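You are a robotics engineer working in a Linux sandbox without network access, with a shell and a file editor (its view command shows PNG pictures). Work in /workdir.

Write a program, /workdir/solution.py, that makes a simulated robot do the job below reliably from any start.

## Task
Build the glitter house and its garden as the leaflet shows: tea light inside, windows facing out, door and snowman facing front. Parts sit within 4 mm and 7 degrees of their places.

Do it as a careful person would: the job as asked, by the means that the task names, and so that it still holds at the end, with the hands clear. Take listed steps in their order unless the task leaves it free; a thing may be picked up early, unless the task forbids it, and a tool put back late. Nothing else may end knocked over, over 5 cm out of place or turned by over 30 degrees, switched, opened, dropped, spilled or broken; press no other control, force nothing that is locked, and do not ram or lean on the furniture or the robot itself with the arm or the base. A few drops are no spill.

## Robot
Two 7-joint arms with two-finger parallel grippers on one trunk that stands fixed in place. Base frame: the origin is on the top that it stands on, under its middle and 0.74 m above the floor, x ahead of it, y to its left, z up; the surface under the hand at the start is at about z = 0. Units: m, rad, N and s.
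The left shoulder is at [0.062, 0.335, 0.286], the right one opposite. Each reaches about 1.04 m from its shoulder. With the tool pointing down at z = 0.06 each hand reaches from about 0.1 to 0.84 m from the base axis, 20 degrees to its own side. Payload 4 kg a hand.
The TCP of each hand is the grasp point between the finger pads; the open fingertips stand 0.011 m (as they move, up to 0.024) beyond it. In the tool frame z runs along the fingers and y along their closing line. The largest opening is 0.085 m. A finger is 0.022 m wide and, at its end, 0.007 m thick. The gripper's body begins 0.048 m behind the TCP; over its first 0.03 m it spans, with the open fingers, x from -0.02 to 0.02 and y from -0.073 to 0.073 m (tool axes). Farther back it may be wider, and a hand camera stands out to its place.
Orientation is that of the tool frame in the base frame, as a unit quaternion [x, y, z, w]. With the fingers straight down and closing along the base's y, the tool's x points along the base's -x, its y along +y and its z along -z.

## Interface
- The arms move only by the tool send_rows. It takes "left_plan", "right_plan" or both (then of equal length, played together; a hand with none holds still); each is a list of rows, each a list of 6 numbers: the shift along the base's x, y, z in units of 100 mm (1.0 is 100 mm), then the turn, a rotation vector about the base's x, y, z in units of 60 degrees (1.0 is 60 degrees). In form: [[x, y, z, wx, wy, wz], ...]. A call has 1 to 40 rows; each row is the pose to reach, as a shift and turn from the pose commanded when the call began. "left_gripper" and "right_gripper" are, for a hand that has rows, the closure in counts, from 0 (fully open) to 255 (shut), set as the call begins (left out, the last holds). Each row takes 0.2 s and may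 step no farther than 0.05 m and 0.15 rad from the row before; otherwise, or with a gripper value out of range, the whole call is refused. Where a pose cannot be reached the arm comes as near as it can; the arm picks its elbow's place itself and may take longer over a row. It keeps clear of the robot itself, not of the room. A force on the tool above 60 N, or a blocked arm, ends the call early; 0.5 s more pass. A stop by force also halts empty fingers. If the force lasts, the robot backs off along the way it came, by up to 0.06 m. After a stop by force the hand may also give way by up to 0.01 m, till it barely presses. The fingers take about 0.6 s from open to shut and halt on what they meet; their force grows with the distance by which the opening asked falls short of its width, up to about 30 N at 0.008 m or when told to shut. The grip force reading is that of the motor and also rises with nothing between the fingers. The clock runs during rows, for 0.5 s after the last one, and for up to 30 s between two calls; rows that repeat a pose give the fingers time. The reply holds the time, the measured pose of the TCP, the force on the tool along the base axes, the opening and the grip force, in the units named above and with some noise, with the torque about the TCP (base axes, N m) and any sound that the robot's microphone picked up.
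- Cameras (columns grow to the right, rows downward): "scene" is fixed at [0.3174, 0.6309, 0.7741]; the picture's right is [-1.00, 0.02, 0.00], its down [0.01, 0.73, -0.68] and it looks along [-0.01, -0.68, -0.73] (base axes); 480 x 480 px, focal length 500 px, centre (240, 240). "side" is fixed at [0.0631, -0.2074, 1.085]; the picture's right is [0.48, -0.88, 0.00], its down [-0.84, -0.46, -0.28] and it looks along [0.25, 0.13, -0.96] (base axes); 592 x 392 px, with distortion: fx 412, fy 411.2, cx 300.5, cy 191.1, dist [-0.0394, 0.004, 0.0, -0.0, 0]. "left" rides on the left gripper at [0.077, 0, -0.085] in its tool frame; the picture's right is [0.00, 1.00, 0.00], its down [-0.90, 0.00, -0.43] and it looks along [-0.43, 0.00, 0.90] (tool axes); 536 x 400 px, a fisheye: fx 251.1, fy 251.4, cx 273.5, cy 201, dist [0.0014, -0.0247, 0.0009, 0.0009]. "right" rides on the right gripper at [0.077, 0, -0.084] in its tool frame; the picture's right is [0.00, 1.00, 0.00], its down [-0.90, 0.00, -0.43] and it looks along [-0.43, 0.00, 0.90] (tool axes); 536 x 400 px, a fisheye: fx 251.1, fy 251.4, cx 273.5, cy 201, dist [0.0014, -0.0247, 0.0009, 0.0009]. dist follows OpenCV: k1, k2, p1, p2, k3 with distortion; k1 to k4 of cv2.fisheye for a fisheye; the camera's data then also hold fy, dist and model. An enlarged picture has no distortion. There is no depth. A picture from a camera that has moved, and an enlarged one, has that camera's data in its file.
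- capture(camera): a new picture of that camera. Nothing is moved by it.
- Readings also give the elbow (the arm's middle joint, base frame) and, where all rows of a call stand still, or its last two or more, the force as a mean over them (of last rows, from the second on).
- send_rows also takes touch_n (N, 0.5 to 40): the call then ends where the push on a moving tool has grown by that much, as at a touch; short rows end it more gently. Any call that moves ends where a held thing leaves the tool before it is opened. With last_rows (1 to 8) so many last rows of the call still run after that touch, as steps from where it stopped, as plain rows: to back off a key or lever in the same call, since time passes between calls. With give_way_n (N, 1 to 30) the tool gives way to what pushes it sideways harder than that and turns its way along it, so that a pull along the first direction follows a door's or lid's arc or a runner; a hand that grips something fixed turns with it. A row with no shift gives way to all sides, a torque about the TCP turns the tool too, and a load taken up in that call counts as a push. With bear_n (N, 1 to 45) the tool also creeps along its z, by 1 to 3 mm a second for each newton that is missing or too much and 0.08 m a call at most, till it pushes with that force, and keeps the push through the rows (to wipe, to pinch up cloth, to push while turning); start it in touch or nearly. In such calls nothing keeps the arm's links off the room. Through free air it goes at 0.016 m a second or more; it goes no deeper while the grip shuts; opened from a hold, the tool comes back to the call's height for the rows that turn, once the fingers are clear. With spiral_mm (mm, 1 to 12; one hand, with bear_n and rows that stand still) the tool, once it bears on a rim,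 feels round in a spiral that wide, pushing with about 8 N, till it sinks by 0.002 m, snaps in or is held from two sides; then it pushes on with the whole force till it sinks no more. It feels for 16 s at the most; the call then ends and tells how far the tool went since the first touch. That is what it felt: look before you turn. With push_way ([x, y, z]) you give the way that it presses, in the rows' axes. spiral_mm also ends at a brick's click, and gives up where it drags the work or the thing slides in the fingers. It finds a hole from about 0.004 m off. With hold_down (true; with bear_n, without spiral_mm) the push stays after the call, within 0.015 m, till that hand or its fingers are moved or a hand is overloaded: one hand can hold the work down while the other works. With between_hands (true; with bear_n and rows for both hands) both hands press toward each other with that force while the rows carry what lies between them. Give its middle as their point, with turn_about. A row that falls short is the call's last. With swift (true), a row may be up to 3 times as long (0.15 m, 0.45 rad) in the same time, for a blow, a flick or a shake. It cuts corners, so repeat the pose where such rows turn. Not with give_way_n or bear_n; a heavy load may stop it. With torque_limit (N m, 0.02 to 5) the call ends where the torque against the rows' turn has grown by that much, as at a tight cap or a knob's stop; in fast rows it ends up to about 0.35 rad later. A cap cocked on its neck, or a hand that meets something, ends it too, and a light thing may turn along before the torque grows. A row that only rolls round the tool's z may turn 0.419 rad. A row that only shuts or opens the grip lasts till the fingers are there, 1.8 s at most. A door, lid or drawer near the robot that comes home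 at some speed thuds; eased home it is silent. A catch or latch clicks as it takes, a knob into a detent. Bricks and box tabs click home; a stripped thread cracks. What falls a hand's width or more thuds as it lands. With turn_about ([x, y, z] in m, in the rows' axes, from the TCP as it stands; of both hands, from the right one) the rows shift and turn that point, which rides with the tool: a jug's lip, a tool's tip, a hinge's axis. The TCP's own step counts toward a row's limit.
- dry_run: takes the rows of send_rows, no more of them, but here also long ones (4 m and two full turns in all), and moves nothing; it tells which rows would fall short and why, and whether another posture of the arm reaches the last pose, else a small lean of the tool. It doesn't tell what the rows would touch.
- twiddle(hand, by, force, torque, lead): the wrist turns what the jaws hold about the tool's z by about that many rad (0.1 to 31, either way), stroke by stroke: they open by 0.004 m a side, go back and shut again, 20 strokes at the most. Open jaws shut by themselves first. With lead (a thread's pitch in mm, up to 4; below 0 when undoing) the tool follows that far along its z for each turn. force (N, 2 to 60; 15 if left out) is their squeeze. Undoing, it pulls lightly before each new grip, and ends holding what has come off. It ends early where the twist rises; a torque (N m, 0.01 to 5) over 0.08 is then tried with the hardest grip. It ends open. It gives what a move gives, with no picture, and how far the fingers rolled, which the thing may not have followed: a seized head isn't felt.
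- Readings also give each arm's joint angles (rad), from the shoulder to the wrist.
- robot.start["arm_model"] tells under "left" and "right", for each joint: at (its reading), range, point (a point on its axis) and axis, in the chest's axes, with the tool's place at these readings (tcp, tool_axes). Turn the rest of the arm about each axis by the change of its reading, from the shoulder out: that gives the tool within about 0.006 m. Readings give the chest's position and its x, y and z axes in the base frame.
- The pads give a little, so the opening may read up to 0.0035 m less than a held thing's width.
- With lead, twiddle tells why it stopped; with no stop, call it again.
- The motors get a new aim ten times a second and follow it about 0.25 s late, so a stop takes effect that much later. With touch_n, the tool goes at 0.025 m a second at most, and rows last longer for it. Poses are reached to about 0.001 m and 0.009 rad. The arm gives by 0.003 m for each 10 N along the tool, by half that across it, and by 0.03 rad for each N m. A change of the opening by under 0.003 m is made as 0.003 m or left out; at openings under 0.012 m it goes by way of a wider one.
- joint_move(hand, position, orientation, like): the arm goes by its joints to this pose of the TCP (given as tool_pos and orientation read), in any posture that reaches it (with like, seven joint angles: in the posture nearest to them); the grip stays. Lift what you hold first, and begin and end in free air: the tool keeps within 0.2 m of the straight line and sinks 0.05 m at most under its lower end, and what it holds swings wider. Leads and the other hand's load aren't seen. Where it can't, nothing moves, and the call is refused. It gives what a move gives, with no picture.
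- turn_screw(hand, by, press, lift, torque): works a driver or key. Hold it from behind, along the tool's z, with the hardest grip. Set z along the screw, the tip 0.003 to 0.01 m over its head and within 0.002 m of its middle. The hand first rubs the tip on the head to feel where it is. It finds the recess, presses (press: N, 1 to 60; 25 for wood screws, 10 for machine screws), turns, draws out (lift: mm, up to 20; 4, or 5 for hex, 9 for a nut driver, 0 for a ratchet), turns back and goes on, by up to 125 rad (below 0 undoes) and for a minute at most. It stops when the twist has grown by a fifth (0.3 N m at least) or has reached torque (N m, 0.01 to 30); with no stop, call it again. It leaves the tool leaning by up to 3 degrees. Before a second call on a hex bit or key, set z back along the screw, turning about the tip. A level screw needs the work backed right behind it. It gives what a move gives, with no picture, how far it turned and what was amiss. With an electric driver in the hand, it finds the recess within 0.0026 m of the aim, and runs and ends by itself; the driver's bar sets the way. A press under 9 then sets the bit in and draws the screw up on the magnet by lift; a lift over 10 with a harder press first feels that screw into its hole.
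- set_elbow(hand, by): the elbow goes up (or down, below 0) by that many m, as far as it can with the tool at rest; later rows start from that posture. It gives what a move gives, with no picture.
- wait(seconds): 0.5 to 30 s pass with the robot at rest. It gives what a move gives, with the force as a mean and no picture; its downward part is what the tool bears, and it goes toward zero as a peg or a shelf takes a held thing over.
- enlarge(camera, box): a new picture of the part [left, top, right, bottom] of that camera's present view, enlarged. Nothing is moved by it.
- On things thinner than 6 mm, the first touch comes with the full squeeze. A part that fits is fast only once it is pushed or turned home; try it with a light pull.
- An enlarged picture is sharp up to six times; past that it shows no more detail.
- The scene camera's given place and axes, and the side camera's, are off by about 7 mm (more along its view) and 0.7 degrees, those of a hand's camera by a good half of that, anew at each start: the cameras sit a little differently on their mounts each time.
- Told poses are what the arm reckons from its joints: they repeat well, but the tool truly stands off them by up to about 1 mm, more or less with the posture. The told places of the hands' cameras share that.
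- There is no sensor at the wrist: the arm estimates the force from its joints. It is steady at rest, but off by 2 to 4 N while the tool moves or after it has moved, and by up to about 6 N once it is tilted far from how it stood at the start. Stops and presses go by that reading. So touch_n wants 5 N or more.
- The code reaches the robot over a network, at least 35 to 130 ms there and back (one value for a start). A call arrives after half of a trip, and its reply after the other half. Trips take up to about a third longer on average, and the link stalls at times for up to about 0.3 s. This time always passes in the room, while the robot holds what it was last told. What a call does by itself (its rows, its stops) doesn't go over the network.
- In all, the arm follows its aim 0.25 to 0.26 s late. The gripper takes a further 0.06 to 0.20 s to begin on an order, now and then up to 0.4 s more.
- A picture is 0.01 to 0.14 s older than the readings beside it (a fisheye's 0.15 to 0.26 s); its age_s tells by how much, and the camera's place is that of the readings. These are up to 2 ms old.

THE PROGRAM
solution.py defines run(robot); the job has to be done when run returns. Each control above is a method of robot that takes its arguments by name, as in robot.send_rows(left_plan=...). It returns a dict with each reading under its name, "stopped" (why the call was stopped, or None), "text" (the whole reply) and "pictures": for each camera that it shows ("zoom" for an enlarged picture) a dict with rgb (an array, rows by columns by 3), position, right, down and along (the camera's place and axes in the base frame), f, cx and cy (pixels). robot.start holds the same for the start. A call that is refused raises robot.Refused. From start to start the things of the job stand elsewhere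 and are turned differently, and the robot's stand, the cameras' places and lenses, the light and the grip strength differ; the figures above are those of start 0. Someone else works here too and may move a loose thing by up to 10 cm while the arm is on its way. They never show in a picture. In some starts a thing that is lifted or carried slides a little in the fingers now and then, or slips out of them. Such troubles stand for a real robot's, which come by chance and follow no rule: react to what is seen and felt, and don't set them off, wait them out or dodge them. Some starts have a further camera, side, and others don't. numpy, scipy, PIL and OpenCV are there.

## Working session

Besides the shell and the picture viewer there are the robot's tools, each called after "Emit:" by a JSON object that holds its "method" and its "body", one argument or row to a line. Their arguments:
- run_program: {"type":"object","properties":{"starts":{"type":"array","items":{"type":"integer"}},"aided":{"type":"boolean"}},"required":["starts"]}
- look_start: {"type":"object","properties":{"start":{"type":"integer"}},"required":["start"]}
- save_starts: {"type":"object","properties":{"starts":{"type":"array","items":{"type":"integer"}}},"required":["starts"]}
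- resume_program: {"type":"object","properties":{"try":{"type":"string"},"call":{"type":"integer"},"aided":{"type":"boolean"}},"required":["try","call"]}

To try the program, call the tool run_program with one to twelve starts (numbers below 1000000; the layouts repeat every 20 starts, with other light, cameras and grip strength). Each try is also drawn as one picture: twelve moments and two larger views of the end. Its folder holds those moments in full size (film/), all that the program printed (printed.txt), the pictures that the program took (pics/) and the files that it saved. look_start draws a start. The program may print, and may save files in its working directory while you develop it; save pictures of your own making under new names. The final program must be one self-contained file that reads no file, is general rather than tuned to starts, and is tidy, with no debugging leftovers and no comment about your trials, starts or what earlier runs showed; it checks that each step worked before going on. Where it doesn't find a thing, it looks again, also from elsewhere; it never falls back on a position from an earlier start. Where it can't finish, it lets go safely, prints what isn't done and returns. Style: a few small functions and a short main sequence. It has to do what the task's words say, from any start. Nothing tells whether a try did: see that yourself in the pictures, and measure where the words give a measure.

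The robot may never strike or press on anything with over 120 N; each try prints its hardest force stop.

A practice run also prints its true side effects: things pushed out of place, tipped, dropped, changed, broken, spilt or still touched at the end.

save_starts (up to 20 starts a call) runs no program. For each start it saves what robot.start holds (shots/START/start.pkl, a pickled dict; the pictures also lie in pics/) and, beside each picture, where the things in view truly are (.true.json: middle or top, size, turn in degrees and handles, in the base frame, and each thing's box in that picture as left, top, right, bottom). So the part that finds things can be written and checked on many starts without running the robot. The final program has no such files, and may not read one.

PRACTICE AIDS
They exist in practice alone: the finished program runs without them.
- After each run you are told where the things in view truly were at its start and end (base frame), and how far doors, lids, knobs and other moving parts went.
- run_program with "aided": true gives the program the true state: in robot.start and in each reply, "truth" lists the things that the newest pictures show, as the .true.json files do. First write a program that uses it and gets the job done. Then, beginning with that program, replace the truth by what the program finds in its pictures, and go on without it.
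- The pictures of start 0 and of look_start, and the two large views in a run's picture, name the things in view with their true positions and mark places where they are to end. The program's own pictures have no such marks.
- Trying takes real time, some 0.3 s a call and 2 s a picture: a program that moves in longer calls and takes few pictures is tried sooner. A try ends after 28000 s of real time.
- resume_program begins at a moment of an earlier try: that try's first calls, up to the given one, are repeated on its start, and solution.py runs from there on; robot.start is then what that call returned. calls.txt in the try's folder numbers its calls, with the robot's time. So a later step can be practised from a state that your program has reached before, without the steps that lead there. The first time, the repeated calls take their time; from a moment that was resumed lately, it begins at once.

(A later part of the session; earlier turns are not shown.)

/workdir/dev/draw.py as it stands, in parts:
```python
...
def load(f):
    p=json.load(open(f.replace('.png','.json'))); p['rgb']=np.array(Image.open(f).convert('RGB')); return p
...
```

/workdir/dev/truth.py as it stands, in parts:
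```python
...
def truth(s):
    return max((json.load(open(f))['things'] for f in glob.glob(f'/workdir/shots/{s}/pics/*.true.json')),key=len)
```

```bash
cd /workdir && cat src/c_vision.py
```

```text
# ---------------------------------------------------------------- seeing

# For each colour: log(R/G) and log(B/G) under white light, their spreads, and the range of its brightness against the base's.
COLOURS = np.float32([
    (0.04, -0.05, 0.09, 0.12, 0.36, 9),     # white
    (0.09, -0.10, 0.14, 0.14, 0.30, 9),     # cream
    (0.22, -0.19, 0.21, 0.11, 0.20, 9),     # beige
    (1.10, -0.08, 0.47, 0.22, 0.05, 9),     # red
    (0.55, -0.20, 0.17, 0.13, 0.05, 0.6),   # brick
    (-0.27, -0.58, 0.36, 0.25, 0.03, 9),    # green
    (-0.42, -0.18, 0.32, 0.16, 0.03, 9),    # teal
    (0.05, -0.04, 0.14, 0.17, 0.01, 0.42),  # black
    (0.27, -0.70, 0.16, 0.25, 0.30, 9),     # amber
    (0.39, -0.55, 0.17, 0.17, 0.05, 0.42),  # brown
    (0.24, -0.36, 0.12, 0.16, 0.15, 9),     # wood
    (0.34, -0.40, 0.12, 0.17, 0.05, 9),     # rack
    (0.07, -0.10, 0.07, 0.07, 0.30, 0.72),  # stone
    (0.01, 0.00, 0.12, 0.13, 0.01, 0.60),   # slot
    (0.07, -0.06, 0.16, 0.20, 0.01, 9),     # robot
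    (0.19, -0.30, 0.10, 0.15, 0.05, 9),     # unknown, mostly the table
])


def likeness(rgb, colour):
    """How well white-balanced pixels fit a colour, from 0 to 1."""
    u, v, u_spread, v_spread, darkest, brightest = np.moveaxis(COLOURS[colour], -1, 0)
    r, g, b = np.moveaxis(np.log(rgb + 0.03), -1, 0)
    light = np.log(rgb @ np.float32([1, 1, 1]) / 3 + 1e-3)
    beyond = np.maximum(0, np.maximum(np.log(darkest) - light, light - np.log(brightest)))
    return np.exp(-0.5 * (((r - g - u) / u_spread) ** 2 + ((b - g - v) / v_spread) ** 2) ** 2 - 0.5 * (beyond / 0.15) ** 2)


class View:
    """An enlarged picture, the pose of its camera (in the axes of the hand) and the robot's parts that may show in it."""

    def __init__(self, picture, arm, robot_parts):
        self.told = frame(np.array(picture["position"]) * 1000, arm.T[:3, :3])
        self.axes = arm.T[:3, :3].T @ camera_axes(picture)
        self.T, self.arm, self.robot_parts = self.told @ arm.correction, arm, robot_parts
        self.raw, self.f, self.centre = picture["rgb"], picture["f"], np.array([picture["cx"], picture["cy"]])
        self.size = np.array(self.raw.shape[1::-1])

    def rgb(self, blur):
        return cv2.GaussianBlur(self.raw.astype(np.float32), (0, 0), blur) / np.float32(self.arm.white)

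    def project(self, points):
        local = (points - self.T[:3, 3]) @ (self.T[:3, :3] @ self.axes)
        return local[..., :2] / np.maximum(local[..., 2:], 1e-3) * self.f + self.centre

    def rays(self, pixels):
        return unit(np.column_stack([(pixels - self.centre) / self.f, np.ones(len(pixels))]) @ (self.T[:3, :3] @ self.axes).T)

    def shows(self, pixels, border=0):
        return ((pixels >= border) & (pixels <= self.size - 1 - border)).all(-1)

    def scale(self, point):
        """Pixels to a mm at a point."""
        return self.f / norm(point - self.T[:3, 3])


def camera_axes(picture):
    return Rotation.from_matrix(np.column_stack([picture[k] for k in ("right", "down", "along")])).as_matrix()


def visible_edges(view, thing, scene, most):
    """Points on the thing's edges that should show in the view, their normals in the picture, and the colours on both sides."""
    eye, rows = view.T[:3, 3], thing.shape.edges
    to_eye = moved(inv(thing.T), eye) - rows[:, :3]
    first, second = (np.sum(rows[:, k:k + 3] * to_eye, axis=1) > 0 for k in (6, 9))
    rows = rows[(first != second) | (first & (np.sum(rows[:, 6:9] * rows[:, 9:], axis=1) < 0.75))]
    rows = rows[view.shows(view.project(moved(thing.T, rows[:, :3])), 6)]
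    rows = rows[np.random.default_rng(0).permutation(len(rows))[:most]]
    points = moved(thing.T, rows[:, :3])
    pixels = view.project(points)
    normals = unit(view.project(moved(thing.T, rows[:, :3] + 0.1 * rows[:, 3:6])) - pixels)[:, ::-1] * (1, -1)
    rays = view.rays(np.vstack([pixels, pixels - 1.5 * normals, pixels + 1.5 * normals]))
    reach, colour, facing = (np.split(a, 3) for a in cast(eye, rays, [*scene, *view.robot_parts]))
    distance = norm(points - eye, axis=1)
    apart = np.abs(np.minimum(reach[1], 1e4) - np.minimum(reach[2], 1e4)) > 8
    keep = (reach[0] > distance - 0.8) & ((colour[1] != colour[2]) | (np.sum(facing[1] * facing[2], axis=1) < 0.75) | apart)
    for side in (1, 2):
        keep &= (colour[side] != ROBOT) | (reach[side] > distance + 5)
    return rows[keep, :3], pixels[keep], normals[keep], colour[1][keep], colour[2][keep]


def match_edges(view, thing, scene, window, most=500):
    """Looks up to window mm across each visible edge for the step in the picture that fits its colours."""
    points, pixels, normals, before, after = visible_edges(view, thing, scene, most)
    if not len(points):
        return points, pixels, normals, np.zeros(0)
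    span = max(2.0, window * view.scale(thing.middle()))
    step = max(0.5, span / 24)
    side = int(np.ceil(max(2.5, 2 * step) / step))
    offsets = np.arange(-np.ceil(span / step) - side, np.ceil(span / step) + side + 1) * step
    grid = (pixels[:, None] + normals[:, None] * offsets[:, None]).astype(np.float32)
    profile = cv2.remap(view.rgb(max(0.9, step)), grid[..., 0], grid[..., 1], cv2.INTER_CUBIC, borderMode=cv2.BORDER_REPLICATE)
    profile = np.maximum(profile, 0)
    slope = norm(np.gradient(profile, axis=1), axis=2)
    a, b = profile[:, :-2 * side], profile[:, 2 * side:]
    contrast = norm(a - b, axis=2) / (norm(a + b, axis=2) / 2 + 0.1)
    fits = np.ones_like(contrast)
    for here, own, other in ((a, before, after), (b, after, before)):
        fits *= np.where((own >= ROBOT)[:, None], 1 - 0.6 * likeness(here, other[:, None]), 0.25 + 0.75 * likeness(here, own[:, None]))
    left, mid, right = slope[:, side - 1:-side - 1], slope[:, side:-side], slope[:, side + 1:1 - side]
    quality = contrast / (contrast + 0.12) * fits * ((mid >= left) & (mid > right))
    best = (quality * np.exp(-0.5 * (offsets[side:-side] / span) ** 2)).argmax(1)
    k = np.arange(len(points)), best
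    fine = (right[k] - left[k]) / np.maximum(2 * (2 * mid[k] - left[k] - right[k]), 1e-9)
    found = offsets[side + best] + np.clip(fine, -0.5, 0.5) * step
    return points, pixels + normals * found[:, None], normals, quality[k]


def refine(views, free, scene, windows=(5, 2.5, 1.2, 0.6), loose=()):
    """Moves things, and loose cameras, till the edges of the models lie on those of the pictures.

    free: pairs of a thing and how far it may be off along and about its own axes; loose: the same for groups of views.
    Returns for each thing the share of its edges that were found where the model has them.
    """
    groups = [([thing], spread) for thing, spread in free] + list(loose)
    starts = [[member.T for member in members] for members, _ in groups]
    spread = np.concatenate([s for _, s in groups]).astype(float)
    active, x = np.flatnonzero(spread), np.zeros(len(spread))
    scene = list(scene) + [thing for thing, _ in free if thing not in scene]

    def misfit(x):
        for k, (members, _) in enumerate(groups):
            change = nudge(x[6 * k:6 * k + 6])
            for member, start in zip(members, starts[k]):
                member.T = start @ change
        return np.concatenate([np.sum((v.project(moved(t.T, p)) - m) * n, axis=1) for v, t, (p, m, n, _) in matches])

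    for window in (*windows, windows[-1]):
        matches = [(v, t, match_edges(v, t, scene, window)) for v in views for t, _ in free]
        quality = np.concatenate([m[3] for _, _, m in matches])
        scale = np.concatenate([np.full(len(m[3]), v.scale(t.middle())) for v, t, m in matches])
        error = misfit(x)
        jacobian = np.column_stack([(misfit(x + 1e-3 * np.eye(len(x))[k]) - error) / 1e-3 for k in active])
        step = np.zeros(len(active))
        for share in (1, 0.5, 0.35, 0.25, 0.25):
            tolerance = np.maximum(0.5, share * window * scale)
            weight = quality / (1 + ((error + jacobian @ step) / tolerance) ** 2) ** 2 / (tolerance + 1.5) ** 2
            step = -np.linalg.solve(jacobian.T * weight @ jacobian + np.diag(spread[active] ** -2),
                                    jacobian.T @ (weight * error) + x[active] / spread[active] ** 2)
        x[active] += step
        error = misfit(x)
    found = (np.abs(error) < np.maximum(1.0, 0.45 * scale)) & (quality > 0.1)
    owner = np.concatenate([np.full(len(m[3]), [t for t, _ in free].index(t)) for _, t, m in matches])
    return [found[owner == k].sum() / (np.sum(owner == k) + 8) for k in range(len(free))]



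class Evidence:
    """Tells how much better a thing at some pose would explain the colours in the views than the rest of the scene does."""

    def __init__(self, thing, views, scene):
        members = [thing] + [t for t in scene if t.rides_on(thing)]
        self.others = [t for t in scene if t not in members]
        places = [np.eye(4) if t is thing else t.pose_on(thing) for t in members]
        rows = np.vstack([np.column_stack([moved(T, t.shape.faces[:, :3]), t.shape.faces[:, 3:] @ T[:3, :3].T, t.shape.colours,
                                           np.full(len(t.shape.faces), t.shape.spacing ** 2)]) for t, T in zip(members, places)])
        often = np.sqrt(np.bincount(rows[:, 6].astype(int), rows[:, 7]))[rows[:, 6].astype(int)] / rows[:, 7]
        often[rows[:, 6] == RACK] *= 3
        rows = rows[np.random.default_rng(0).choice(len(rows), 1000, p=1 / often / np.sum(1 / often))]
        self.points, self.normals = rows[:, :3].astype(np.float32), rows[:, 3:6].astype(np.float32)
        self.size = norm(self.points, axis=1).max()
        self.palette, self.colours = np.unique(rows[:, 6].astype(int), return_inverse=True)
        self.maps = [(view, *self.study(view)) for view in views]

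    def study(self, view):
        width, height = view.size // 4
        pixels = np.mgrid[:height, :width][::-1].reshape(2, -1).T * 4 + 1.5
        reach, colour, _ = cast(view.T[:3, 3], view.rays(pixels), self.others + view.robot_parts)
        colour = cv2.resize(colour.reshape(height, width).astype(np.uint8), view.size.tolist(), interpolation=cv2.INTER_NEAREST)
        rgb = view.rgb(0.7)
        known = np.maximum(*(likeness(rgb, spread(colour, np.ones((5, 5)))) for spread in (cv2.erode, cv2.dilate)))
        own = np.array([likeness(rgb, c) for c in self.palette])
        return reach.reshape(height, width), own - np.maximum(known, 0.5 * (1 - own))

    def weigh(self, poses, count=1000):
        """For each pose: the evidence summed over the views, and the most that it could be."""
        R, origin = poses[:, :3, :3].astype(np.float32), poses[:, None, :3, 3].astype(np.float32)
        points, normals = self.points[:count] @ R.transpose(0, 2, 1) + origin, self.normals[:count] @ R.transpose(0, 2, 1)
        total, most = np.zeros((2, len(poses)))
        for view, reach, gain in self.maps:
            near = np.flatnonzero(view.shows(view.project(poses[:, :3, 3]), -self.size * view.scale(poses[:, :3, 3].mean(0)) - 40))
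            pixels = view.project(points[near])
            n, m = np.nonzero(view.shows(pixels, 1))
            (u, v), n = (pixels[n, m].T + 0.5).astype(int), near[n]
            to_eye = view.T[:3, 3] - points[n, m]
            distance = norm(to_eye, axis=1)
            area = np.maximum(0, np.sum(normals[n, m] * to_eye, axis=1) / distance) * (distance < reach[v // 4, u // 4] + 2) / count
            total += np.bincount(n, area * gain[self.colours[m], v, u], len(poses))
            most += np.bincount(n, area, len(poses))
        return total, most + 0.03

    def score(self, poses, count=1000):
        total, most = self.weigh(poses, count)
        return total / np.sqrt(most + 0.3)

    def agreement(self, T):
        return np.divide(*self.weigh(T[None]))[0]


def set_down(shape, rotations, places, scene):
    """Poses that put the shape's middle over the places, resting on the table or on a board."""
    poses = np.tile(np.eye(4), (len(places), 1, 1))
    poses[:, :3, :3], poses[:, :2, 3] = rotations, places - (rotations @ shape.middle)[:, :2]
    points = shape.outline @ rotations.transpose(0, 2, 1) + poses[:, None, :3, 3]
    floor = np.zeros(points.shape[:2])
    for board in (t for t in scene if t.name in BOARDS):
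        size = board.shape.solids[0].corners.max(0)
        floor[(np.abs(moved(inv(board.T), points)[..., :2]) < size[:2] - 3).all(-1)] = size[2]
    poses[:, 2, 3] = (floor - points[..., 2]).max(1)
    return poses


def varied_best(poses, scores, shape, count):
    """Indices of the best poses, with no more than a few of them alike in place and attitude."""
    order = np.argsort(-scores)
    cells = np.round(np.column_stack([(poses[:, :2, :3] @ shape.middle + poses[:, :2, 3]) / 60, poses[:, 2, 2] * 1.4]))
    taken = Counter()
    ranks = [taken.update([cell]) or taken[cell] for cell in map(tuple, cells[order])]
    return order[np.argsort(np.array(ranks) > 3 + count / 15, kind="stable")[:count]]


def search(thing, evidence, low, high):
    """The poses that fit the evidence best, with the thing's middle between the corners low and high."""
    rng, shape, standing = np.random.default_rng(0), thing.shape, thing.rests is None
    below = [] if standing else evidence.others

    def attitudes(n):
        yaws = -90 + rng.uniform(-1, 1, n) * thing.yaw_range
        tilts = np.zeros((n, 2)) if standing else np.array(thing.rests)[rng.integers(len(thing.rests), size=n)]
        return Rotation.from_euler("ZXZ", np.column_stack([yaws, tilts[:, 0], tilts[:, 1] + rng.uniform(-180, 180, n) * thing.round]), True).as_matrix()

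    places = rng.uniform(low, high, (int(np.clip(np.prod(np.subtract(high, low)), 4000, 24000)), 2))
    poses = set_down(shape, attitudes(len(places)), places, below)
    scores = evidence.score(poses, 30 + 30 * standing)
    for parents, children, step, count in ((300, 12, 1, 60), (100, 25, 0.7, 100), (50, 30, 0.5, 150), (24, 30, 0.35, 200),
                                           (16, 30, 0.2, 300), (12, 30, 0.12, 400), (12, 30, 0.06, 400)):
        poses = np.repeat(poses[varied_best(poses, scores, shape, parents)], children, axis=0)
        vary = (np.arange(len(poses)) % children > 0)[:, None] * step
        turns = rng.normal(size=(len(poses), 3)) * vary * (8 * (not standing), 8 * (not standing), min(thing.yaw_range / 4, 25))
        rotations = Rotation.from_rotvec(turns, degrees=True).as_matrix() @ poses[:, :3, :3]
        anew = rng.random(len(poses)) < vary[:, 0] - 0.4
        rotations[anew] = attitudes(anew.sum())
        places = (poses[:, :2, :3] @ shape.middle + poses[:, :2, 3]) + rng.normal(size=(len(poses), 2)) * vary * (4 + shape.radius / 8)
        poses = set_down(shape, rotations, np.clip(places, low, high), below)
        scores = evidence.score(poses, count * (1 + standing))
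        best = scores.reshape(-1, children).argmax(1) + np.arange(0, len(poses), children)
        poses, scores = poses[best], scores[best]
    return poses[np.argsort(-scores)]


def balance_white(arm, views, base=None):
    """Takes a camera's white from the base's top or, while that is unknown, from the coolest of its bright pixels."""
    pixels, samples = np.mgrid[:530:6, :530:6].reshape(2, -1).T, []
    for view in views:
        shown = pixels
        if base:
            _, colour, normal = cast(view.T[:3, 3], view.rays(pixels), [base, *view.robot_parts])
            shown = pixels[(colour == WHITE) & (normal[:, 2] > 0.9)]
        samples.append(view.raw[shown[:, 1], shown[:, 0]].astype(float))
    samples = np.vstack(samples)
    if not base:
        samples = samples[samples.min(1) >= np.percentile(samples.min(1), 90)]
        samples = samples[samples[:, 2] / samples[:, 0] >= np.median(samples[:, 2] / samples[:, 0])]
    arm.white = np.median(samples, axis=0)
```

```bash
cd /workdir && cat src/d_robot.py dev/build.py dev/draw.py dev/surv.py dev/kit_truth.py dev/t1.py dev/exp4.py dev/all.sh
```

```text
# ---------------------------------------------------------------- the robot

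DOWN = pose(pitch=180)
UPPER_ARM, FOREARM, WRIST, OPEN = 420.0, 314.0, 310.0, 85.6


def fingertip(gap):
    """How far the fingers reach beyond the TCP."""
    return 24.5 - 57.15 + np.sqrt(57.15 ** 2 - (gap / 2 - 6) ** 2)


@lru_cache(None)
def hand_shape(gap):
    inner, tip, knuckle = gap / 2, fingertip(gap), 62 + gap * 0.155

    def level(z, half_width, y0, y1):
        return box((-half_width, half_width), (y0, y1), (z,))

    finger = [np.vstack([level(tip, 11, inner, inner + 7), level(tip - 6.5, 11.5, inner, inner + 12.5),
                         level(tip - 39, 12.5, inner, inner + 12.5)]),
              np.vstack([level(tip - 39, 19, inner + 1, inner + 18), level(tip - 46, 19, inner, inner + 31), level(-60, 19, 5, 25)]),
              np.vstack([level(tip - 46, 14, inner + 10, inner + 31), level(gap * 0.3 - 60, 14, knuckle - 15, knuckle),
                         level(-92, 14, 20, knuckle), level(-110, 14, 20, 40)])]
    body = [np.vstack([level(-48, 19, -20, 20), level(-97, 32, -38, 38)]), lathe([(39, -97), (39, -135), (47, -160), (47, -350)], 12),
            box((-56, -30), (-16, 16), (-121, -82)), box((30, 88), (-15, 15), (-125, -89)), box((30, 82), (-46, 46), (-172, -133))]
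    return Shape([(ROBOT, p) for p in finger + [f * (1, -1, 1) for f in finger] + body], 14)


@lru_cache(None)
def trunk():
    columns = [lathe([(48, 0), (48, 200), (55, 290), (40, 345)], 16, (60, y)) for y in (-331, 331)]
    mast = [lathe([(45, 0), (45, 90)], 12), box((-130, 60), (-28, 28), (90, 135)), box((-130, 25), (-22, 22), (135, 700))]
    return [Thing("trunk", Shape([(ROBOT, p)], 10), np.eye(4)) for p in columns + mast]


def tool_pose(x, y, z, yaw, pitch):
    """At yaw 0 the hand's camera looks away from the robot; pitch lifts its gaze."""
    return pose(x, y, z, yaw, -pitch) @ DOWN


class Arm:
    """One arm with its gripper and camera."""

    def __init__(self, robot, side):
        self.robot, self.side, self.sign = robot, side, 1 if side == "left" else -1
        self.shoulder = np.add(robot.start["chest position"], robot.start["arm_model"][side]["point"][1]) * 1000
        self.read(robot.start)
        self.lens = robot.start["pictures"][side]
        self.mount = inv(self.T) @ frame(np.array(self.lens["position"]) * 1000, camera_axes(self.lens))
        self.correction, self.white = np.eye(4), np.full(3, 200.0)

    def read(self, reply):
        position, turn, gap, elbow = (np.array(reply[f"{self.side}_{k}"]) for k in ("tool_pos", "orientation", "finger_gap", "elbow"))
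        self.T = frame(position * 1000, Rotation.from_quat(turn).as_matrix())
        self.gap, self.elbow = float(np.clip(gap * 1000, 0, OPEN)), elbow * 1000
        return reply["stopped"]

    def parts(self):
        wrist = moved(self.T, -WRIST * UP)
        links = Shape([(ROBOT, rod(wrist, self.elbow, 48)), (ROBOT, rod(self.elbow, self.shoulder, 55))], 30)
        return [Thing("hand", hand_shape(round(self.gap)), self.T), Thing("links", links, np.eye(4))]

    def rows(self, poses):
        rows, turn = [], np.zeros(3)
        for T in poses:
            short = Rotation.from_matrix(T[:3, :3] @ self.T[:3, :3].T).as_rotvec()
            turn = min(short, short - 2 * np.pi * unit(short), key=lambda way: norm(way - turn))
            rows.append([*((T[:3, 3] - self.T[:3, 3]) / 100).tolist(), *(turn * 3 / np.pi).tolist()])
        return {f"{self.side}_plan": rows}

    def follow(self, poses, gap=None, **options):
        """Moves through the poses and rests at the last. Returns why it stopped early, if it did."""
        poses = [*poses, poses[-1]]
        if gap is not None:
            options[f"{self.side}_gripper"] = int(np.clip(round(255 * (1 - gap / OPEN)), 0, 255))
        while poses:
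            count = next((k for k, T in enumerate(poses) if k == 40 or turn_between(self.T, T) > 170), len(poses))
            stopped = self.read(self.robot.send_rows(**self.rows(poses[:count]), **options))
            if stopped:
                return stopped
            if norm(self.T[:3, 3] - poses[count - 1][:3, 3]) > 5 or turn_between(self.T, poses[count - 1]) > 4:
                return "the arm fell short"
            poses = poses[count:]
        return None

    def home(self):
        return tool_pose(450, 400 * self.sign, 330, -90 * self.sign, 0)

    def reset_posture(self):
        T = self.home()
        self.read(self.robot.joint_move(hand=self.side, position=(T[:3, 3] / 1000).tolist(), like=[-0.17, 0.2, 0, 1.55, 0, 1.4, -1.4],
                                        orientation=Rotation.from_matrix(T[:3, :3]).as_quat().tolist()))

    def picture(self, point, radius):
        """An enlarged picture of what lies within the radius of a point."""
        x, y, z = moved(inv(self.T @ self.mount), point)
        half = np.clip(np.arctan2(radius, norm((x, y, z))) * self.lens["f"] / np.sqrt(2), 16, 130)
        centre = unit(np.array([x, y])) * np.arctan2(np.hypot(x, y), z) * self.lens["f"] + (self.lens["cx"], self.lens["cy"])
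        centre = np.clip(centre, half, np.array(self.lens["rgb"].shape[1::-1]) - half)
        return self.robot.enlarge(camera=self.side, box=[int(v) for v in (*centre - half, *centre + half)])["pictures"]["zoom"]
import glob,sys
src=''.join(open(f).read() for f in sorted(glob.glob('/workdir/src/*.py')))
open('/workdir/dev/sol.py','w').write(src)
extra=''.join(open(f).read() for f in sys.argv[2:])
if len(sys.argv)>1: open('/workdir/solution.py','w').write(src+extra)
import sys; sys.path.insert(0,'/workdir/dev')
import sol as S, numpy as np, cv2, json
from PIL import Image
def overlay(v,things,scene=None,size=None,gamma=0.75,crop=None):
    k=2; im=cv2.resize((255*(v.raw/255.)**gamma).astype(np.uint8),None,fx=k,fy=k,interpolation=cv2.INTER_CUBIC)
    for t in things:
        p,px,n,a,b=S.visible_edges(v,t,list(scene or things)+([t] if scene and t not in scene else []),4000)
        for q in px: cv2.circle(im,(int(round((q[0]*k+0.5)*16)),int(round((q[1]*k+0.5)*16))),14,(0,255,255),-1,cv2.LINE_AA,4)
    if crop is not None:
        c=v.project(crop.middle())*k; r=int(crop.shape.radius*v.scale(crop.middle())*k*1.15)
        im=cv2.getRectSubPix(im,(2*r,2*r),(float(c[0]),float(c[1])))
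    im=np.ascontiguousarray(im[::-1,::-1])
    return cv2.resize(im,(size,size*im.shape[0]//im.shape[1]),interpolation=cv2.INTER_AREA) if size else im
def sheet(ims,cols,f='/workdir/pics/t.png'):
    h=max(i.shape[0] for i in ims); w=max(i.shape[1] for i in ims); rows=-(-len(ims)//cols)
    W=np.zeros((h*rows,w*cols,3),np.uint8)
    for i,im in enumerate(ims): W[h*(i//cols):h*(i//cols)+im.shape[0],w*(i%cols):w*(i%cols)+im.shape[1]]=im
    Image.fromarray(W).save(f)
def load(f):
    p=json.load(open(f.replace('.png','.json'))); p['rgb']=np.array(Image.open(f).convert('RGB')); return p
def vec(T):
    return np.round(np.r_[T[:3,3],np.degrees(S.Rotation.from_matrix(T[:3,:3]).as_rotvec())],2)
np.set_printoptions(suppress=True,linewidth=200)
from draw import *
from truth import truth
import pickle,time
STARTS=[41,42,44,45,46,49,50,52,54,56,58,59]
def survey(s):
    log,start=pickle.load(open(f'/workdir/runs/010_start{s}/log.pkl','rb'))
    class R: pass
    R.start=start
    arms={h:S.Arm(R,h) for h in('left','right')}; views=[]
    for side,p,st in log:
        for a,(T,g,e) in zip(arms.values(),st): a.T,a.gap,a.elbow=T,g,e
        views.append(S.View(p,arms[side],[q for a in arms.values() for q in a.parts()]+(S.trunk() if hasattr(S,'trunk') else [])))
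    return arms,views
def outline(v,things,size=536,gamma=0.75,k=2):
    g=np.stack(np.meshgrid(np.arange(0,536,k),np.arange(0,536,k)),-1).reshape(-1,2).astype(float)
    r,c,n=S.cast(v.T[:3,3],v.rays(g),things); m=cv2.resize(c.reshape(536//k,-1).astype(np.uint8),(536,536),interpolation=cv2.INTER_NEAREST)
    im=(255*(v.raw/255.)**gamma).astype(np.uint8); im[cv2.Canny(m*18,5,10)>0]=(0,255,255)
    return cv2.resize(np.ascontiguousarray(im[::-1,::-1]),(size,size),interpolation=cv2.INTER_AREA)
from surv import *
SH={'snowy base':S.base_shape(),'battery tea light':S.tea_light_shape(),'door wall':S.door_wall_shape(),'back wall':S.wall_shape(S.GABLE,[(-20,45),(20,45)]),
'side wall':S.wall_shape([(-30,0),(30,0),(30,72),(-30,72)],[(-14,45),(14,45)]),'house roof':S.roof_shape(),'green tree half':S.tree_shape(S.GREEN,True),'teal tree half':S.tree_shape(S.TEAL,False),
'picket fence':S.fence_shape(),'snowman body':S.body_shape(),'snowman head':S.head_shape(),'street lamp':S.lamp_shape()}
RL,RR=S.rack_shape(220,222),S.rack_shape(215,213)
def true_things(s):
    out=[]
    for t in truth(s%20):
        sh=SH[t['name']]; mid=sh.middle.copy()
        if 'head' in t['name']: mid[:2]=0
        T=S.pose(*np.array(t['centre'])*1000,t['yaw'])
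        th=S.Thing(t['name'],sh,T@S.pose(*-mid)); th.tilt=t['tilt']; th.centre=T[:3,3]; out.append(th)
        if t['name']=='door wall': T=T@S.pose(51,-35); T[2,3]=0; r=S.Thing('left rack',RL,T); r.tilt=0; out.append(r)
        if t['name']=='street lamp': T=T@S.pose(-87.5,74.5); T[2,3]=0; r=S.Thing('right rack',RR,T); r.tilt=0; out.append(r)
    return out
def calibrate(arms,views,things):
    base=things[0]
    for a in arms.values():
        vs=[v for v in views if v.arm is a]; px=[]
        g=np.stack(np.meshgrid(np.arange(0,536,6),np.arange(0,536,6)),-1).reshape(-1,2)
        for v in vs:
            r,c,n=S.cast(v.T[:3,3],v.rays(g*1.0),[base]+v.robot_parts); k=(c==S.WHITE)&(n[:,2]>0.9); px.append(v.raw[g[k,1],g[k,0]])
        a.white=np.median(np.vstack(px),axis=0)
        S.refine(vs,[(base,(.3,.3,0,0,0,.3))],[t for t in things if t.tilt==0],(12,8,4,2,1),loose=[(vs,(6,6,8,.5,.5,.5))])
from kit_truth import *
def mk(n,sh,rests=None,yr=180,rnd=False):
    t=S.Thing(n,sh); t.rests=rests; t.yaw_range=yr; t.round=rnd; return t
IM=[]
LF,TR=S.leaflet_shape(),S.tray_shape()
for s in map(int,sys.argv[1:]):
    arms,views=survey(s); tt=true_things(s); tn={t.name:t for t in tt}
    for a in arms.values():
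        S.balance_white(a,[v for v in views if v.arm is a])
    w0=[a.white for a in arms.values()]
    things=[mk('base',SH['snowy base'],None,40),mk('leaflet',LF,None,30),mk('tree rack',RR,None,30),mk('wall rack',RL,None,30),mk('tray',TR,None,30),
      mk('roof',SH['house roof'],[(0,0),(11,0)],180,True),mk('tea',SH['battery tea light'],[(0,0),(90,0),(133,0)]),mk('body',SH['snowman body'],[(0,0),(90,0)]),mk('head',SH['snowman head'],[(0,0),(85,0)],180,True)]
    tr={'base':'snowy base','wall rack':'left rack','tree rack':'right rack','roof':'house roof','tea':'battery tea light','body':'snowman body','head':'snowman head'}
    scene=[]; out=f'{s} '; t0=time.time()
    for t in things:
        if 'rack' in t.name:
            r=tn[tr[t.name]]; t.T=np.eye(4)
            scene+=[S.Thing(p.name,p.shape,S.inv(r.T)@p.T,t) for p in tt if any(w in p.name for w in (('wall','fence') if 'wall' in t.name else ('tree','lamp'))) and 'rack' not in p.name]
        ev=S.Evidence(t,views,scene); t.T=S.search(t,ev,(0,-850 if t.name=='tray' else -620),(620,620))[0]; scene.append(t)
        if t.name=='base':
            for a in arms.values():
                vs=[v for v in views if v.arm is a]; S.refine(vs,[(t,(20,20,0,0,0,5))],scene,(12,8,4,2,1),loose=[(vs,(6,6,8,.5,.5,.5))]); S.balance_white(a,vs,t)
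        if t.name in('leaflet','tray'): S.refine(views,[(t,(30,40,0,0,0,12))],scene,(40,20,10,5))
        if t.name=='leaflet': scene.append(S.Thing('room wall',S.Shape([(S.CREAM,S.box((0,50),(-900,900),(0,700)))]),S.pose(t.T[0,3]+245)))
        out+=f'| {t.name[:4]} {ev.agreement(t.T):.2f} '
        if t.name in tr:
            q=tn[tr[t.name]]; out+=(str(np.round(ev.weigh(np.array([t.T,q.T])),2).tolist()) if S.norm(t.middle()-q.middle())>10 else "")+f'd{S.norm(t.middle()-q.middle()):.0f} '+(f'a{S.turn_between(t.T,q.T):.0f} ' if t.name in('base','wall rack','tree rack','roof') else f't{S.angle(t.T[:3,2],S.UP):.0f}/{q.tilt} ')
        else: out+=str(vec(t.T)[[0,1,5]].round())
    print(out,round(time.time()-t0))
    if s>49: IM+=[outline(views[i],scene,400) for i in (6,10)]
if IM: sheet(IM,4)

def run(robot):
    import pickle
    log=[]
    arms=[Arm(robot,'left'),Arm(robot,'right')]
    for a in arms: a.reset_posture()
    for a in arms:
        w0=np.array([450,400,330,270,0.]); m=np.array([1,a.sign,1,a.sign,1])
        for k,w in enumerate(([450,400,330,270,0],[330,0,250,230,0],[220,30,250,140,10],[330,130,250,50,0],[330,470,300,110,0],[240,330,320,190,15],[450,400,330,270,0])):
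            w=np.array(w,float); n=int(max(1,np.ceil(norm((w-w0)[:3])/48),np.ceil(norm((w-w0)[3:])/8.4)))
            Ts=[tool_pose(*((w0+(w-w0)*i/n)*m)) for i in range(1,n+1)]; w0=w
            st=a.follow(Ts)
            if st: print(a.side,k,st)
            if k<6:
                p=a.picture(moved(a.T@a.mount,np.array([0,-100,300.])),400)
                log.append((a.side,p,[(b.T,b.gap,b.elbow) for b in arms]))
        t=robot.wait(seconds=0.5)['t']; a.reset_posture(); r=robot.wait(seconds=0.5); print(round(r['t']-t,1),r[a.side+'_joint angles'],end=' ')
    pickle.dump((log,robot.start),open('log.pkl','wb'))
export OMP_NUM_THREADS=1 OPENBLAS_NUM_THREADS=1
python3 $1 41 42 44 45 46 49 > /tmp/a.txt 2>&1 &
python3 $1 50 52 54 58 59 56 > /tmp/b.txt 2>&1; wait; cat /tmp/a.txt /tmp/b.txt
```

```bash
cd /workdir; cat dev/truth.py; cat dev/exp_common.py dev/exp2.py dev/exp3.py; ls runs; ls shots | head -30; ls runs/010_start41; python3 -c "
import json
print(json.dumps(json.load(open('start0/pics/000_scene.json')))[:600])"
```

```text
import json,glob,numpy as np
def truth(s):
    return max((json.load(open(f))['things'] for f in glob.glob(f'/workdir/shots/{s}/pics/*.true.json')),key=len)
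def T(b,name,k=0):
    return sorted([t for t in b.truth if t['name']==name],key=lambda t:t['centre'][0])[k]
def loc(t,q):
    return np.array(t['centre'])+Rot.from_euler('z',t['yaw'],degrees=True).apply(np.array(q)/1000)
def cnt(g): return int(np.clip(255*(1-g/85.6),0,255))
def tip(g): return (24.5-(57.15-np.sqrt(57.15**2-(g/2-6)**2)))/1000
def go(b,h,p,R,**k):
    p0,R0=b.cmd[h]; 
    y0=b.yaw[h]; y1=R[0]
    while abs(y1-y0)>120:
        y0+=np.sign(y1-y0)*100; b.move(h,b.cmd[h][0],down(y0))
    b.yaw[h]=y1
    return b.move(h,p,down(*R),**k)
def info(r,h): return f"pos {r[h+'_tool_pos']} F {r.get(h+'_mean force',r[h+'_force'])} M {r[h+'_moment']} gap {r[h+'_finger_gap']} gf {r[h+'_gripper_force']} "+' '.join(l for l in r['text'].split('\n') if 'sound' in l or 'hear' in l)
def pick(b,h,tp,w,yaw,pitch=0,op=25):
    p=np.array(tp)-down(yaw,pitch).apply([0,0,tip(w)])
    go(b,h,[p[0],p[1],0.26],(yaw,pitch),grip=cnt(op)); b.move(h,p+[0,0,0.03]); b.move(h,p,step=0.01,hold=1)
    r=b.move(h,p,grip=255,hold=4); print(' grip',info(r,h))
    r=b.move(h,p+[0,0,0.02],step=0.005,hold=2); print(' lift',info(r,h))
    b.move(h,[p[0],p[1],0.26])
    return p
def rel(r,h,name,p):
    ts=[t for t in r['truth'] if t['name']==name]
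    if not ts: return 'unseen'
    tp=np.array(r[h+'_tool_pos']); t=min(ts,key=lambda t:np.linalg.norm(np.array(t['centre'])-tp))
    return f"{np.round(Rot.from_quat(r[h+'_orientation']).inv().apply(np.array(t['centre'])-tp)*1000,0)} T{t['tilt']} g{r[h+'_finger_gap']}"
def run(robot):
    b=Bot(robot); b.truth=robot.start['truth']; b.yaw={'left':0,'right':0}; log=[]
    for h,s,like in (('left',1,[-0.3,0.3,-0.6,1.7,0.2,1.2,2.6]),('right',-1,[-0.5,0.5,-1.0,1.7,0.4,1.2,2.5])):
        r=robot.joint_move(hand=h,position=[0.38,s*0.33,0.33],orientation=[0,1,0,0],like=like); b.cmd[h]=(np.array([0.38,s*0.33,0.33]),down(0)); print(h,r[h+'_joint angles'],r['t'])
    def shot(h,tag,P=None,half=0):
        r=zoom_at(robot,h,campic(b,h),P,half) if half else robot.capture(camera=h)
        pic=r['pictures']['zoom' if half else h]; log.append((h,tag,pic,b.last[h+'_joint angles'],b.last[h+'_tool_pos'],b.last[h+'_orientation']))
    for h,s,views in (('right',-1,(([0.42,-0.36,0.33],0,-10),([0.33,-0.5,0.30],-150,10),([0.36,-0.33,0.33],-180,0),([0.28,-0.12,0.30],-150,10))),('left',1,(([0.40,0.3,0.33],0,-10),([0.40,0.02,0.33],0,-10),([0.3,0.15,0.3],170,0)))):
        for p,y,pt in views:
            p=list(p)
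            if h=='right' and p[1]==-0.5: y=-200
            r=go(b,h,p,(y,pt),step=0.05,hold=1); shot(h,'survey'); print(h,p,y,r[h+'_joint angles'],r[h+'_elbow'])
        go(b,h,[0.36,s*0.42,0.33],(s*90,0),step=0.05)
    B=T(b,'snowy base'); c=np.array(B['centre']); c[2]=0.02
    for h,s in (('right',-1),('left',1)):
        for y,pt,z in ((0,0,0.17),(90,0,0.17),(180,0,0.17),(270,0,0.17),(135,25,0.15),(45,-25,0.19)):
            R=down(s*y,pt); al=R.apply([-0.43,0,0.9]); cam=c-al*(z+0.06)/-al[2]; p=cam-R.apply([0.077,0,-0.085])
            r=go(b,h,p,(s*y,pt),step=0.05,hold=1); shot(h,'calib',c,150); print(h,np.round(p,2),y,r[h+'_joint angles'],r[h+'_elbow'])
        go(b,h,[0.36,s*0.42,0.33],(s*90,0),step=0.05)
    pickle.dump(log,open('log.pkl','wb'))
    h='left'
    for name,k,depth in (('back wall',0,25),('side wall',1,18),('door wall',0,25),('side wall',0,18)):
        t=T(b,name,k); y=t['yaw']+180
        c=loc(t,[0,4 if name=='door wall' else 0,0]); c[2]=t['foot_top_z'][1]-depth/1000; p=c+[0,0,tip(3)]
        go(b,h,[p[0],p[1],0.2],(y,0),grip=cnt(25),step=0.05); b.move(h,p,step=0.03,hold=1); r=b.move(h,p,grip=255,hold=3); out=[rel(r,h,name,p)]
        for q,yy in (([p[0],p[1],0.27],y),([0.36,0.0,0.27],y+90),([p[0],p[1],0.27],y),(p+[0,0,0.016],y)):
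            r=go(b,h,q,(yy,0),step=0.05); out.append(rel(r,h,name,p)+(' STOP' if r['stopped'] else ''))
        print(name,' | '.join(out))
        b.move(h,p+[0,0,0.002],step=0.005,touch_n=8); b.move(h,b.cmd[h][0],grip=cnt(25),hold=2); b.move(h,[p[0],p[1],0.2],step=0.05)
def show2(b,P,half):
    h,o='right','left'; q=np.array([0.38,-0.12,0.28])
    go(b,h,q,(0,0),hold=1); zoom_at(b.r,h,campic(b,h),q+[0,0,P],max(half,45))
    p,R=cam_pose([0.38,0.13,0.28+P],-90,64); b.move(o,[0.38,0.2,0.3],down(0)); b.move(o,p,down(-90,64)*Rot.from_euler('z',0),hold=2)
    zoom_at(b.r,o,campic(b,o),q+[0,0,P],half)
    go(b,h,q,(-90,0),hold=1); zoom_at(b.r,o,campic(b,o),q+[0,0,P],half)
    go(b,h,q+[0,P,P],(-90,-85),hold=1); zoom_at(b.r,o,campic(b,o),q+[0,0,P],half)
    go(b,h,q,(-90,0)); b.move(o,[0.38,0.25,0.32],down(0))
def run(robot):
    b=Bot(robot); b.truth=robot.start['truth']; b.yaw={'left':0,'right':0}
    b.move('left',[0.38,0.25,0.32],down(0))
    t=T(b,'house roof')
    if t['tilt']==0:
        c=loc(t,[21,8,0]); c[2]=t['foot_top_z'][1]-0.018; y=(t['yaw']+90+180)%360-180
        y=y-360 if y>40 else y
        p=pick(b,'right',c,18,y-90,op=45); show2(b,-0.055,85); return
    for name,z,w in (('snowman body',0.022,30),('snowman head',0.022,14)):
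        t=T(b,name); c=np.array([*t['centre'][:2],z]); print(t)
        y=-90
        if 'head' in name: y=t['yaw']+90-180
        for az in (-30,-130,-210):
            R=down(az,10); cam=c-R.apply([-0.43,0,0.9])*0.19; go(b,'right',cam-R.apply([0.077,0,-0.085]),(az,10),hold=2); zoom_at(robot,'right',campic(b,'right'),c,42)
        p=pick(b,'right',c,w,y,op=50); show2(b,-0.026,40)
        go(b,'right',[p[0],p[1],0.2],(y,0)); b.move('right',p+[0,0,0.01]); b.move('right',p+[0,0,0.0003],step=0.003,hold=1); b.move('right',p,grip=cnt(50),hold=3); b.move('right',[p[0],p[1],0.2])
002_start0
003_start0
004_start0
005_start0
006_start7
007_start1
007_start12
007_start16
007_start18
007_start30
007_start9
008_start7
008_start8
009_start20
010_start41
010_start42
010_start44
010_start45
010_start46
010_start49
010_start50
010_start52
010_start54
010_start56
010_start58
010_start59
0
1
10
11
12
13
14
15
16
17
18
19
2
3
4
5
6
7
8
9
calls.txt
film
film.png
log.pkl
pics
printed.txt
solution.py
{"position": [0.3174, 0.6309, 0.7741], "right": [-0.9998, 0.0183, 0.0], "down": [0.0134, 0.7312, -0.682], "along": [-0.0125, -0.6819, -0.7314], "f": 499.6, "cx": 240.0, "cy": 240.0, "age_s": 0.108}
```

View /workdir/start0/pics/000_scene.png

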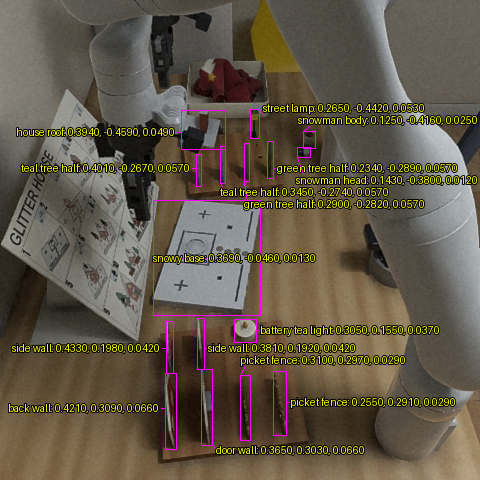

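```bash
cd /workdir && python3 -c "
import sys; sys.path.insert(0,'dev')
from truth import truth
for s in range(20):
    T=truth(s); out=f'{s:2d} '
    for n,k in (('snowy base','B'),('door wall','D'),('street lamp','L'),('house roof','R'),('battery tea light','T'),('snowman body','b'),('snowman head','h')):
        for t in T:
            if t['name']==n: out+=f\"{k}({t['centre'][0]*1000:.0f},{t['centre'][1]*1000:.0f},{t['centre'][2]*1000:.0f},y{t['yaw']:.0f},t{t['tilt']:.0f}) \"
    print(out)
print(truth(0)[0]); print(set(t['name'] for s in range(20) for t in truth(s)))
"; cat runs/010_start41/calls.txt | head -20; cat runs/008_start7/printed.txt | tail -20
```

```text
 0 B(369,-46,13,y-99,t0) D(365,303,66,y-84,t0) L(265,-442,53,y-82,t0) R(394,-459,49,y74,t11) T(305,155,37,y0,t0) b(125,-416,25,y94,t0) h(143,-380,12,y93,t85) 
 1 B(318,-50,13,y-80,t0) D(324,295,66,y-90,t0) L(200,-427,53,y-91,t0) R(373,-460,49,y58,t11) T(241,166,37,y134,t0) b(64,-448,25,y-97,t0) h(428,-383,12,y94,t82) 
 2 B(327,3,13,y-79,t0) D(378,347,66,y-98,t0) L(249,-386,53,y-90,t0) R(391,-423,49,y148,t10) T(231,228,37,y44,t0) b(523,-250,25,y102,t0) h(512,-312,12,y-81,t82) 
 3 B(370,-2,13,y-91,t0) D(384,344,66,y-91,t0) L(263,-383,53,y-90,t0) R(396,-370,59,y-132,t0) T(279,190,37,y-97,t0) b(66,-192,25,y-136,t0) h(169,-153,15,y36,t0) 
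 4 B(333,0,13,y-85,t0) D(370,352,66,y-89,t0) L(269,-373,53,y-93,t0) R(416,-409,49,y122,t11) T(273,197,37,y42,t0) b(151,-147,25,y31,t0) h(176,-201,12,y-99,t82) 
 5 B(353,16,13,y-99,t0) D(374,345,66,y-90,t0) L(263,-383,53,y-90,t0) R(429,-421,49,y-56,t11) T(283,233,37,y90,t0) b(479,-235,15,y-84,t90) h(182,-188,15,y-5,t0) 
 6 B(325,8,13,y-91,t0) D(383,338,66,y-92,t0) L(258,-382,53,y-90,t0) R(440,-347,49,y-151,t10) T(260,236,37,y-171,t0) b(263,-452,25,y-135,t0) h(345,-168,15,y124,t0) 
 7 B(309,18,13,y-90,t0) D(367,351,66,y-86,t0) L(263,-383,53,y-90,t0) R(404,-351,59,y-152,t0) T(258,213,37,y19,t0) b(285,-443,25,y152,t0) h(178,-400,15,y128,t0) 
 8 B(348,43,13,y-81,t0) D(377,389,66,y-95,t0) L(269,-338,53,y-86,t0) R(361,-355,49,y-86,t11) T(247,281,37,y158,t0) b(157,-94,25,y-70,t0) h(194,-16,15,y-27,t0) 
 9 B(309,-108,13,y-74,t0) D(372,246,66,y-94,t0) L(263,-483,53,y-90,t0) R(457,-454,49,y-164,t10) T(231,115,37,y-104,t0) b(181,-496,25,y82,t0) h(468,-303,15,y121,t0) 
10 B(320,-21,13,y-89,t0) D(373,354,66,y-85,t0) L(263,-383,53,y-90,t0) R(419,-406,49,y-101,t11) T(305,159,19,y4,t91) b(176,-410,25,y115,t0) h(491,-281,12,y-98,t85) 
11 B(368,100,13,y-78,t0) D(377,447,66,y-92,t0) L(257,-281,53,y-90,t0) R(424,-235,59,y-66,t0) T(250,348,37,y132,t0) b(111,-245,25,y65,t0) h(311,-363,15,y-24,t0) 
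12 B(332,-4,13,y-104,t0) D(374,345,66,y-90,t0) L(263,-383,53,y-90,t0) R(430,-344,59,y136,t0) T(271,197,37,y27,t0) b(138,-342,25,y-10,t0) h(236,-313,33,y88,t0) 
13 B(309,-8,13,y-86,t0) D(324,345,66,y-90,t0) L(213,-386,53,y-87,t0) R(332,-367,59,y179,t0) T(227,210,37,y138,t0) b(170,-62,25,y-159,t0) h(244,-470,15,y177,t0) 
14 B(250,-80,13,y-84,t0) D(324,245,66,y-90,t0) L(213,-483,53,y-90,t0) R(446,-391,49,y92,t13) T(231,146,37,y10,t0) b(286,-557,25,y-141,t0) h(67,-411,15,y43,t0) 
15 B(355,50,13,y-82,t0) D(373,401,66,y-83,t0) L(263,-333,53,y-90,t0) R(429,-322,49,y172,t11) T(305,259,37,y-141,t0) b(188,-107,25,y65,t0) h(270,-377,15,y30,t0) 
16 B(251,78,13,y-93,t0) D(274,445,66,y-90,t0) L(163,-283,53,y-90,t0) R(351,-276,49,y-32,t11) T(155,300,37,y-134,t0) b(33,-251,25,y-125,t0) h(249,-348,15,y20,t0) 
17 B(276,33,13,y-94,t0) D(324,384,66,y-98,t0) L(212,-335,53,y-90,t0) R(454,-245,49,y163,t11) T(184,213,19,y171,t91) b(165,-409,25,y136,t0) h(314,-385,15,y-85,t0) 
18 B(250,81,13,y-92,t0) D(324,452,66,y-87,t0) L(213,-283,53,y-90,t0) R(444,-234,49,y92,t13) T(259,237,13,y-19,t131) b(247,-348,25,y36,t0) h(162,-328,15,y-5,t0) 
19 B(255,-6,13,y-100,t0) D(274,345,66,y-90,t0) L(171,-381,53,y-87,t0) R(272,-433,51,y-172,t13) T(166,198,37,y-161,t0) b(100,46,25,y114,t0) h(167,-443,15,y-7,t0) 
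{'name': 'snowy base', 'centre': [0.369, -0.046, 0.013], 'size': [0.28, 0.17, 0.026], 'yaw': -99.0, 'tilt': 0, 'foot_top_z': [0.0, 0.026], 'box': [242, 128, 361, 235]}
{'side wall', 'door wall', 'teal tree half', 'green tree half', 'picket fence', 'house roof', 'snowman body', 'snowy base', 'snowman head', 'battery tea light', 'back wall', 'street lamp'}
1 11.8 s joint_move
2 15.6 s joint_move
3 16.6 s send_rows
4 16.7 s enlarge
5 19.4 s send_rows
6 19.5 s enlarge
7 22.5 s send_rows
8 22.6 s enlarge
9 25.6 s send_rows
10 25.6 s enlarge
11 28.2 s send_rows
12 28.3 s enlarge
13 31.1 s send_rows
14 31.2 s enlarge
15 34.0 s send_rows
16 35.1 s wait
17 41.6 s joint_move
18 42.7 s wait
19 43.6 s send_rows
20 43.7 s enlarge
 grip pos [0.389, -0.3677, 0.105] F [0.8, -2.07, -0.13] M [0.34, 0.0, 0.09] gap 0.0195 gf 32.0 
 lift pos [0.389, -0.3676, 0.1255] F [-1.64, -1.04, 1.81] M [0.2, -0.16, 0.01] gap 0.0195 gf 31.5 
```

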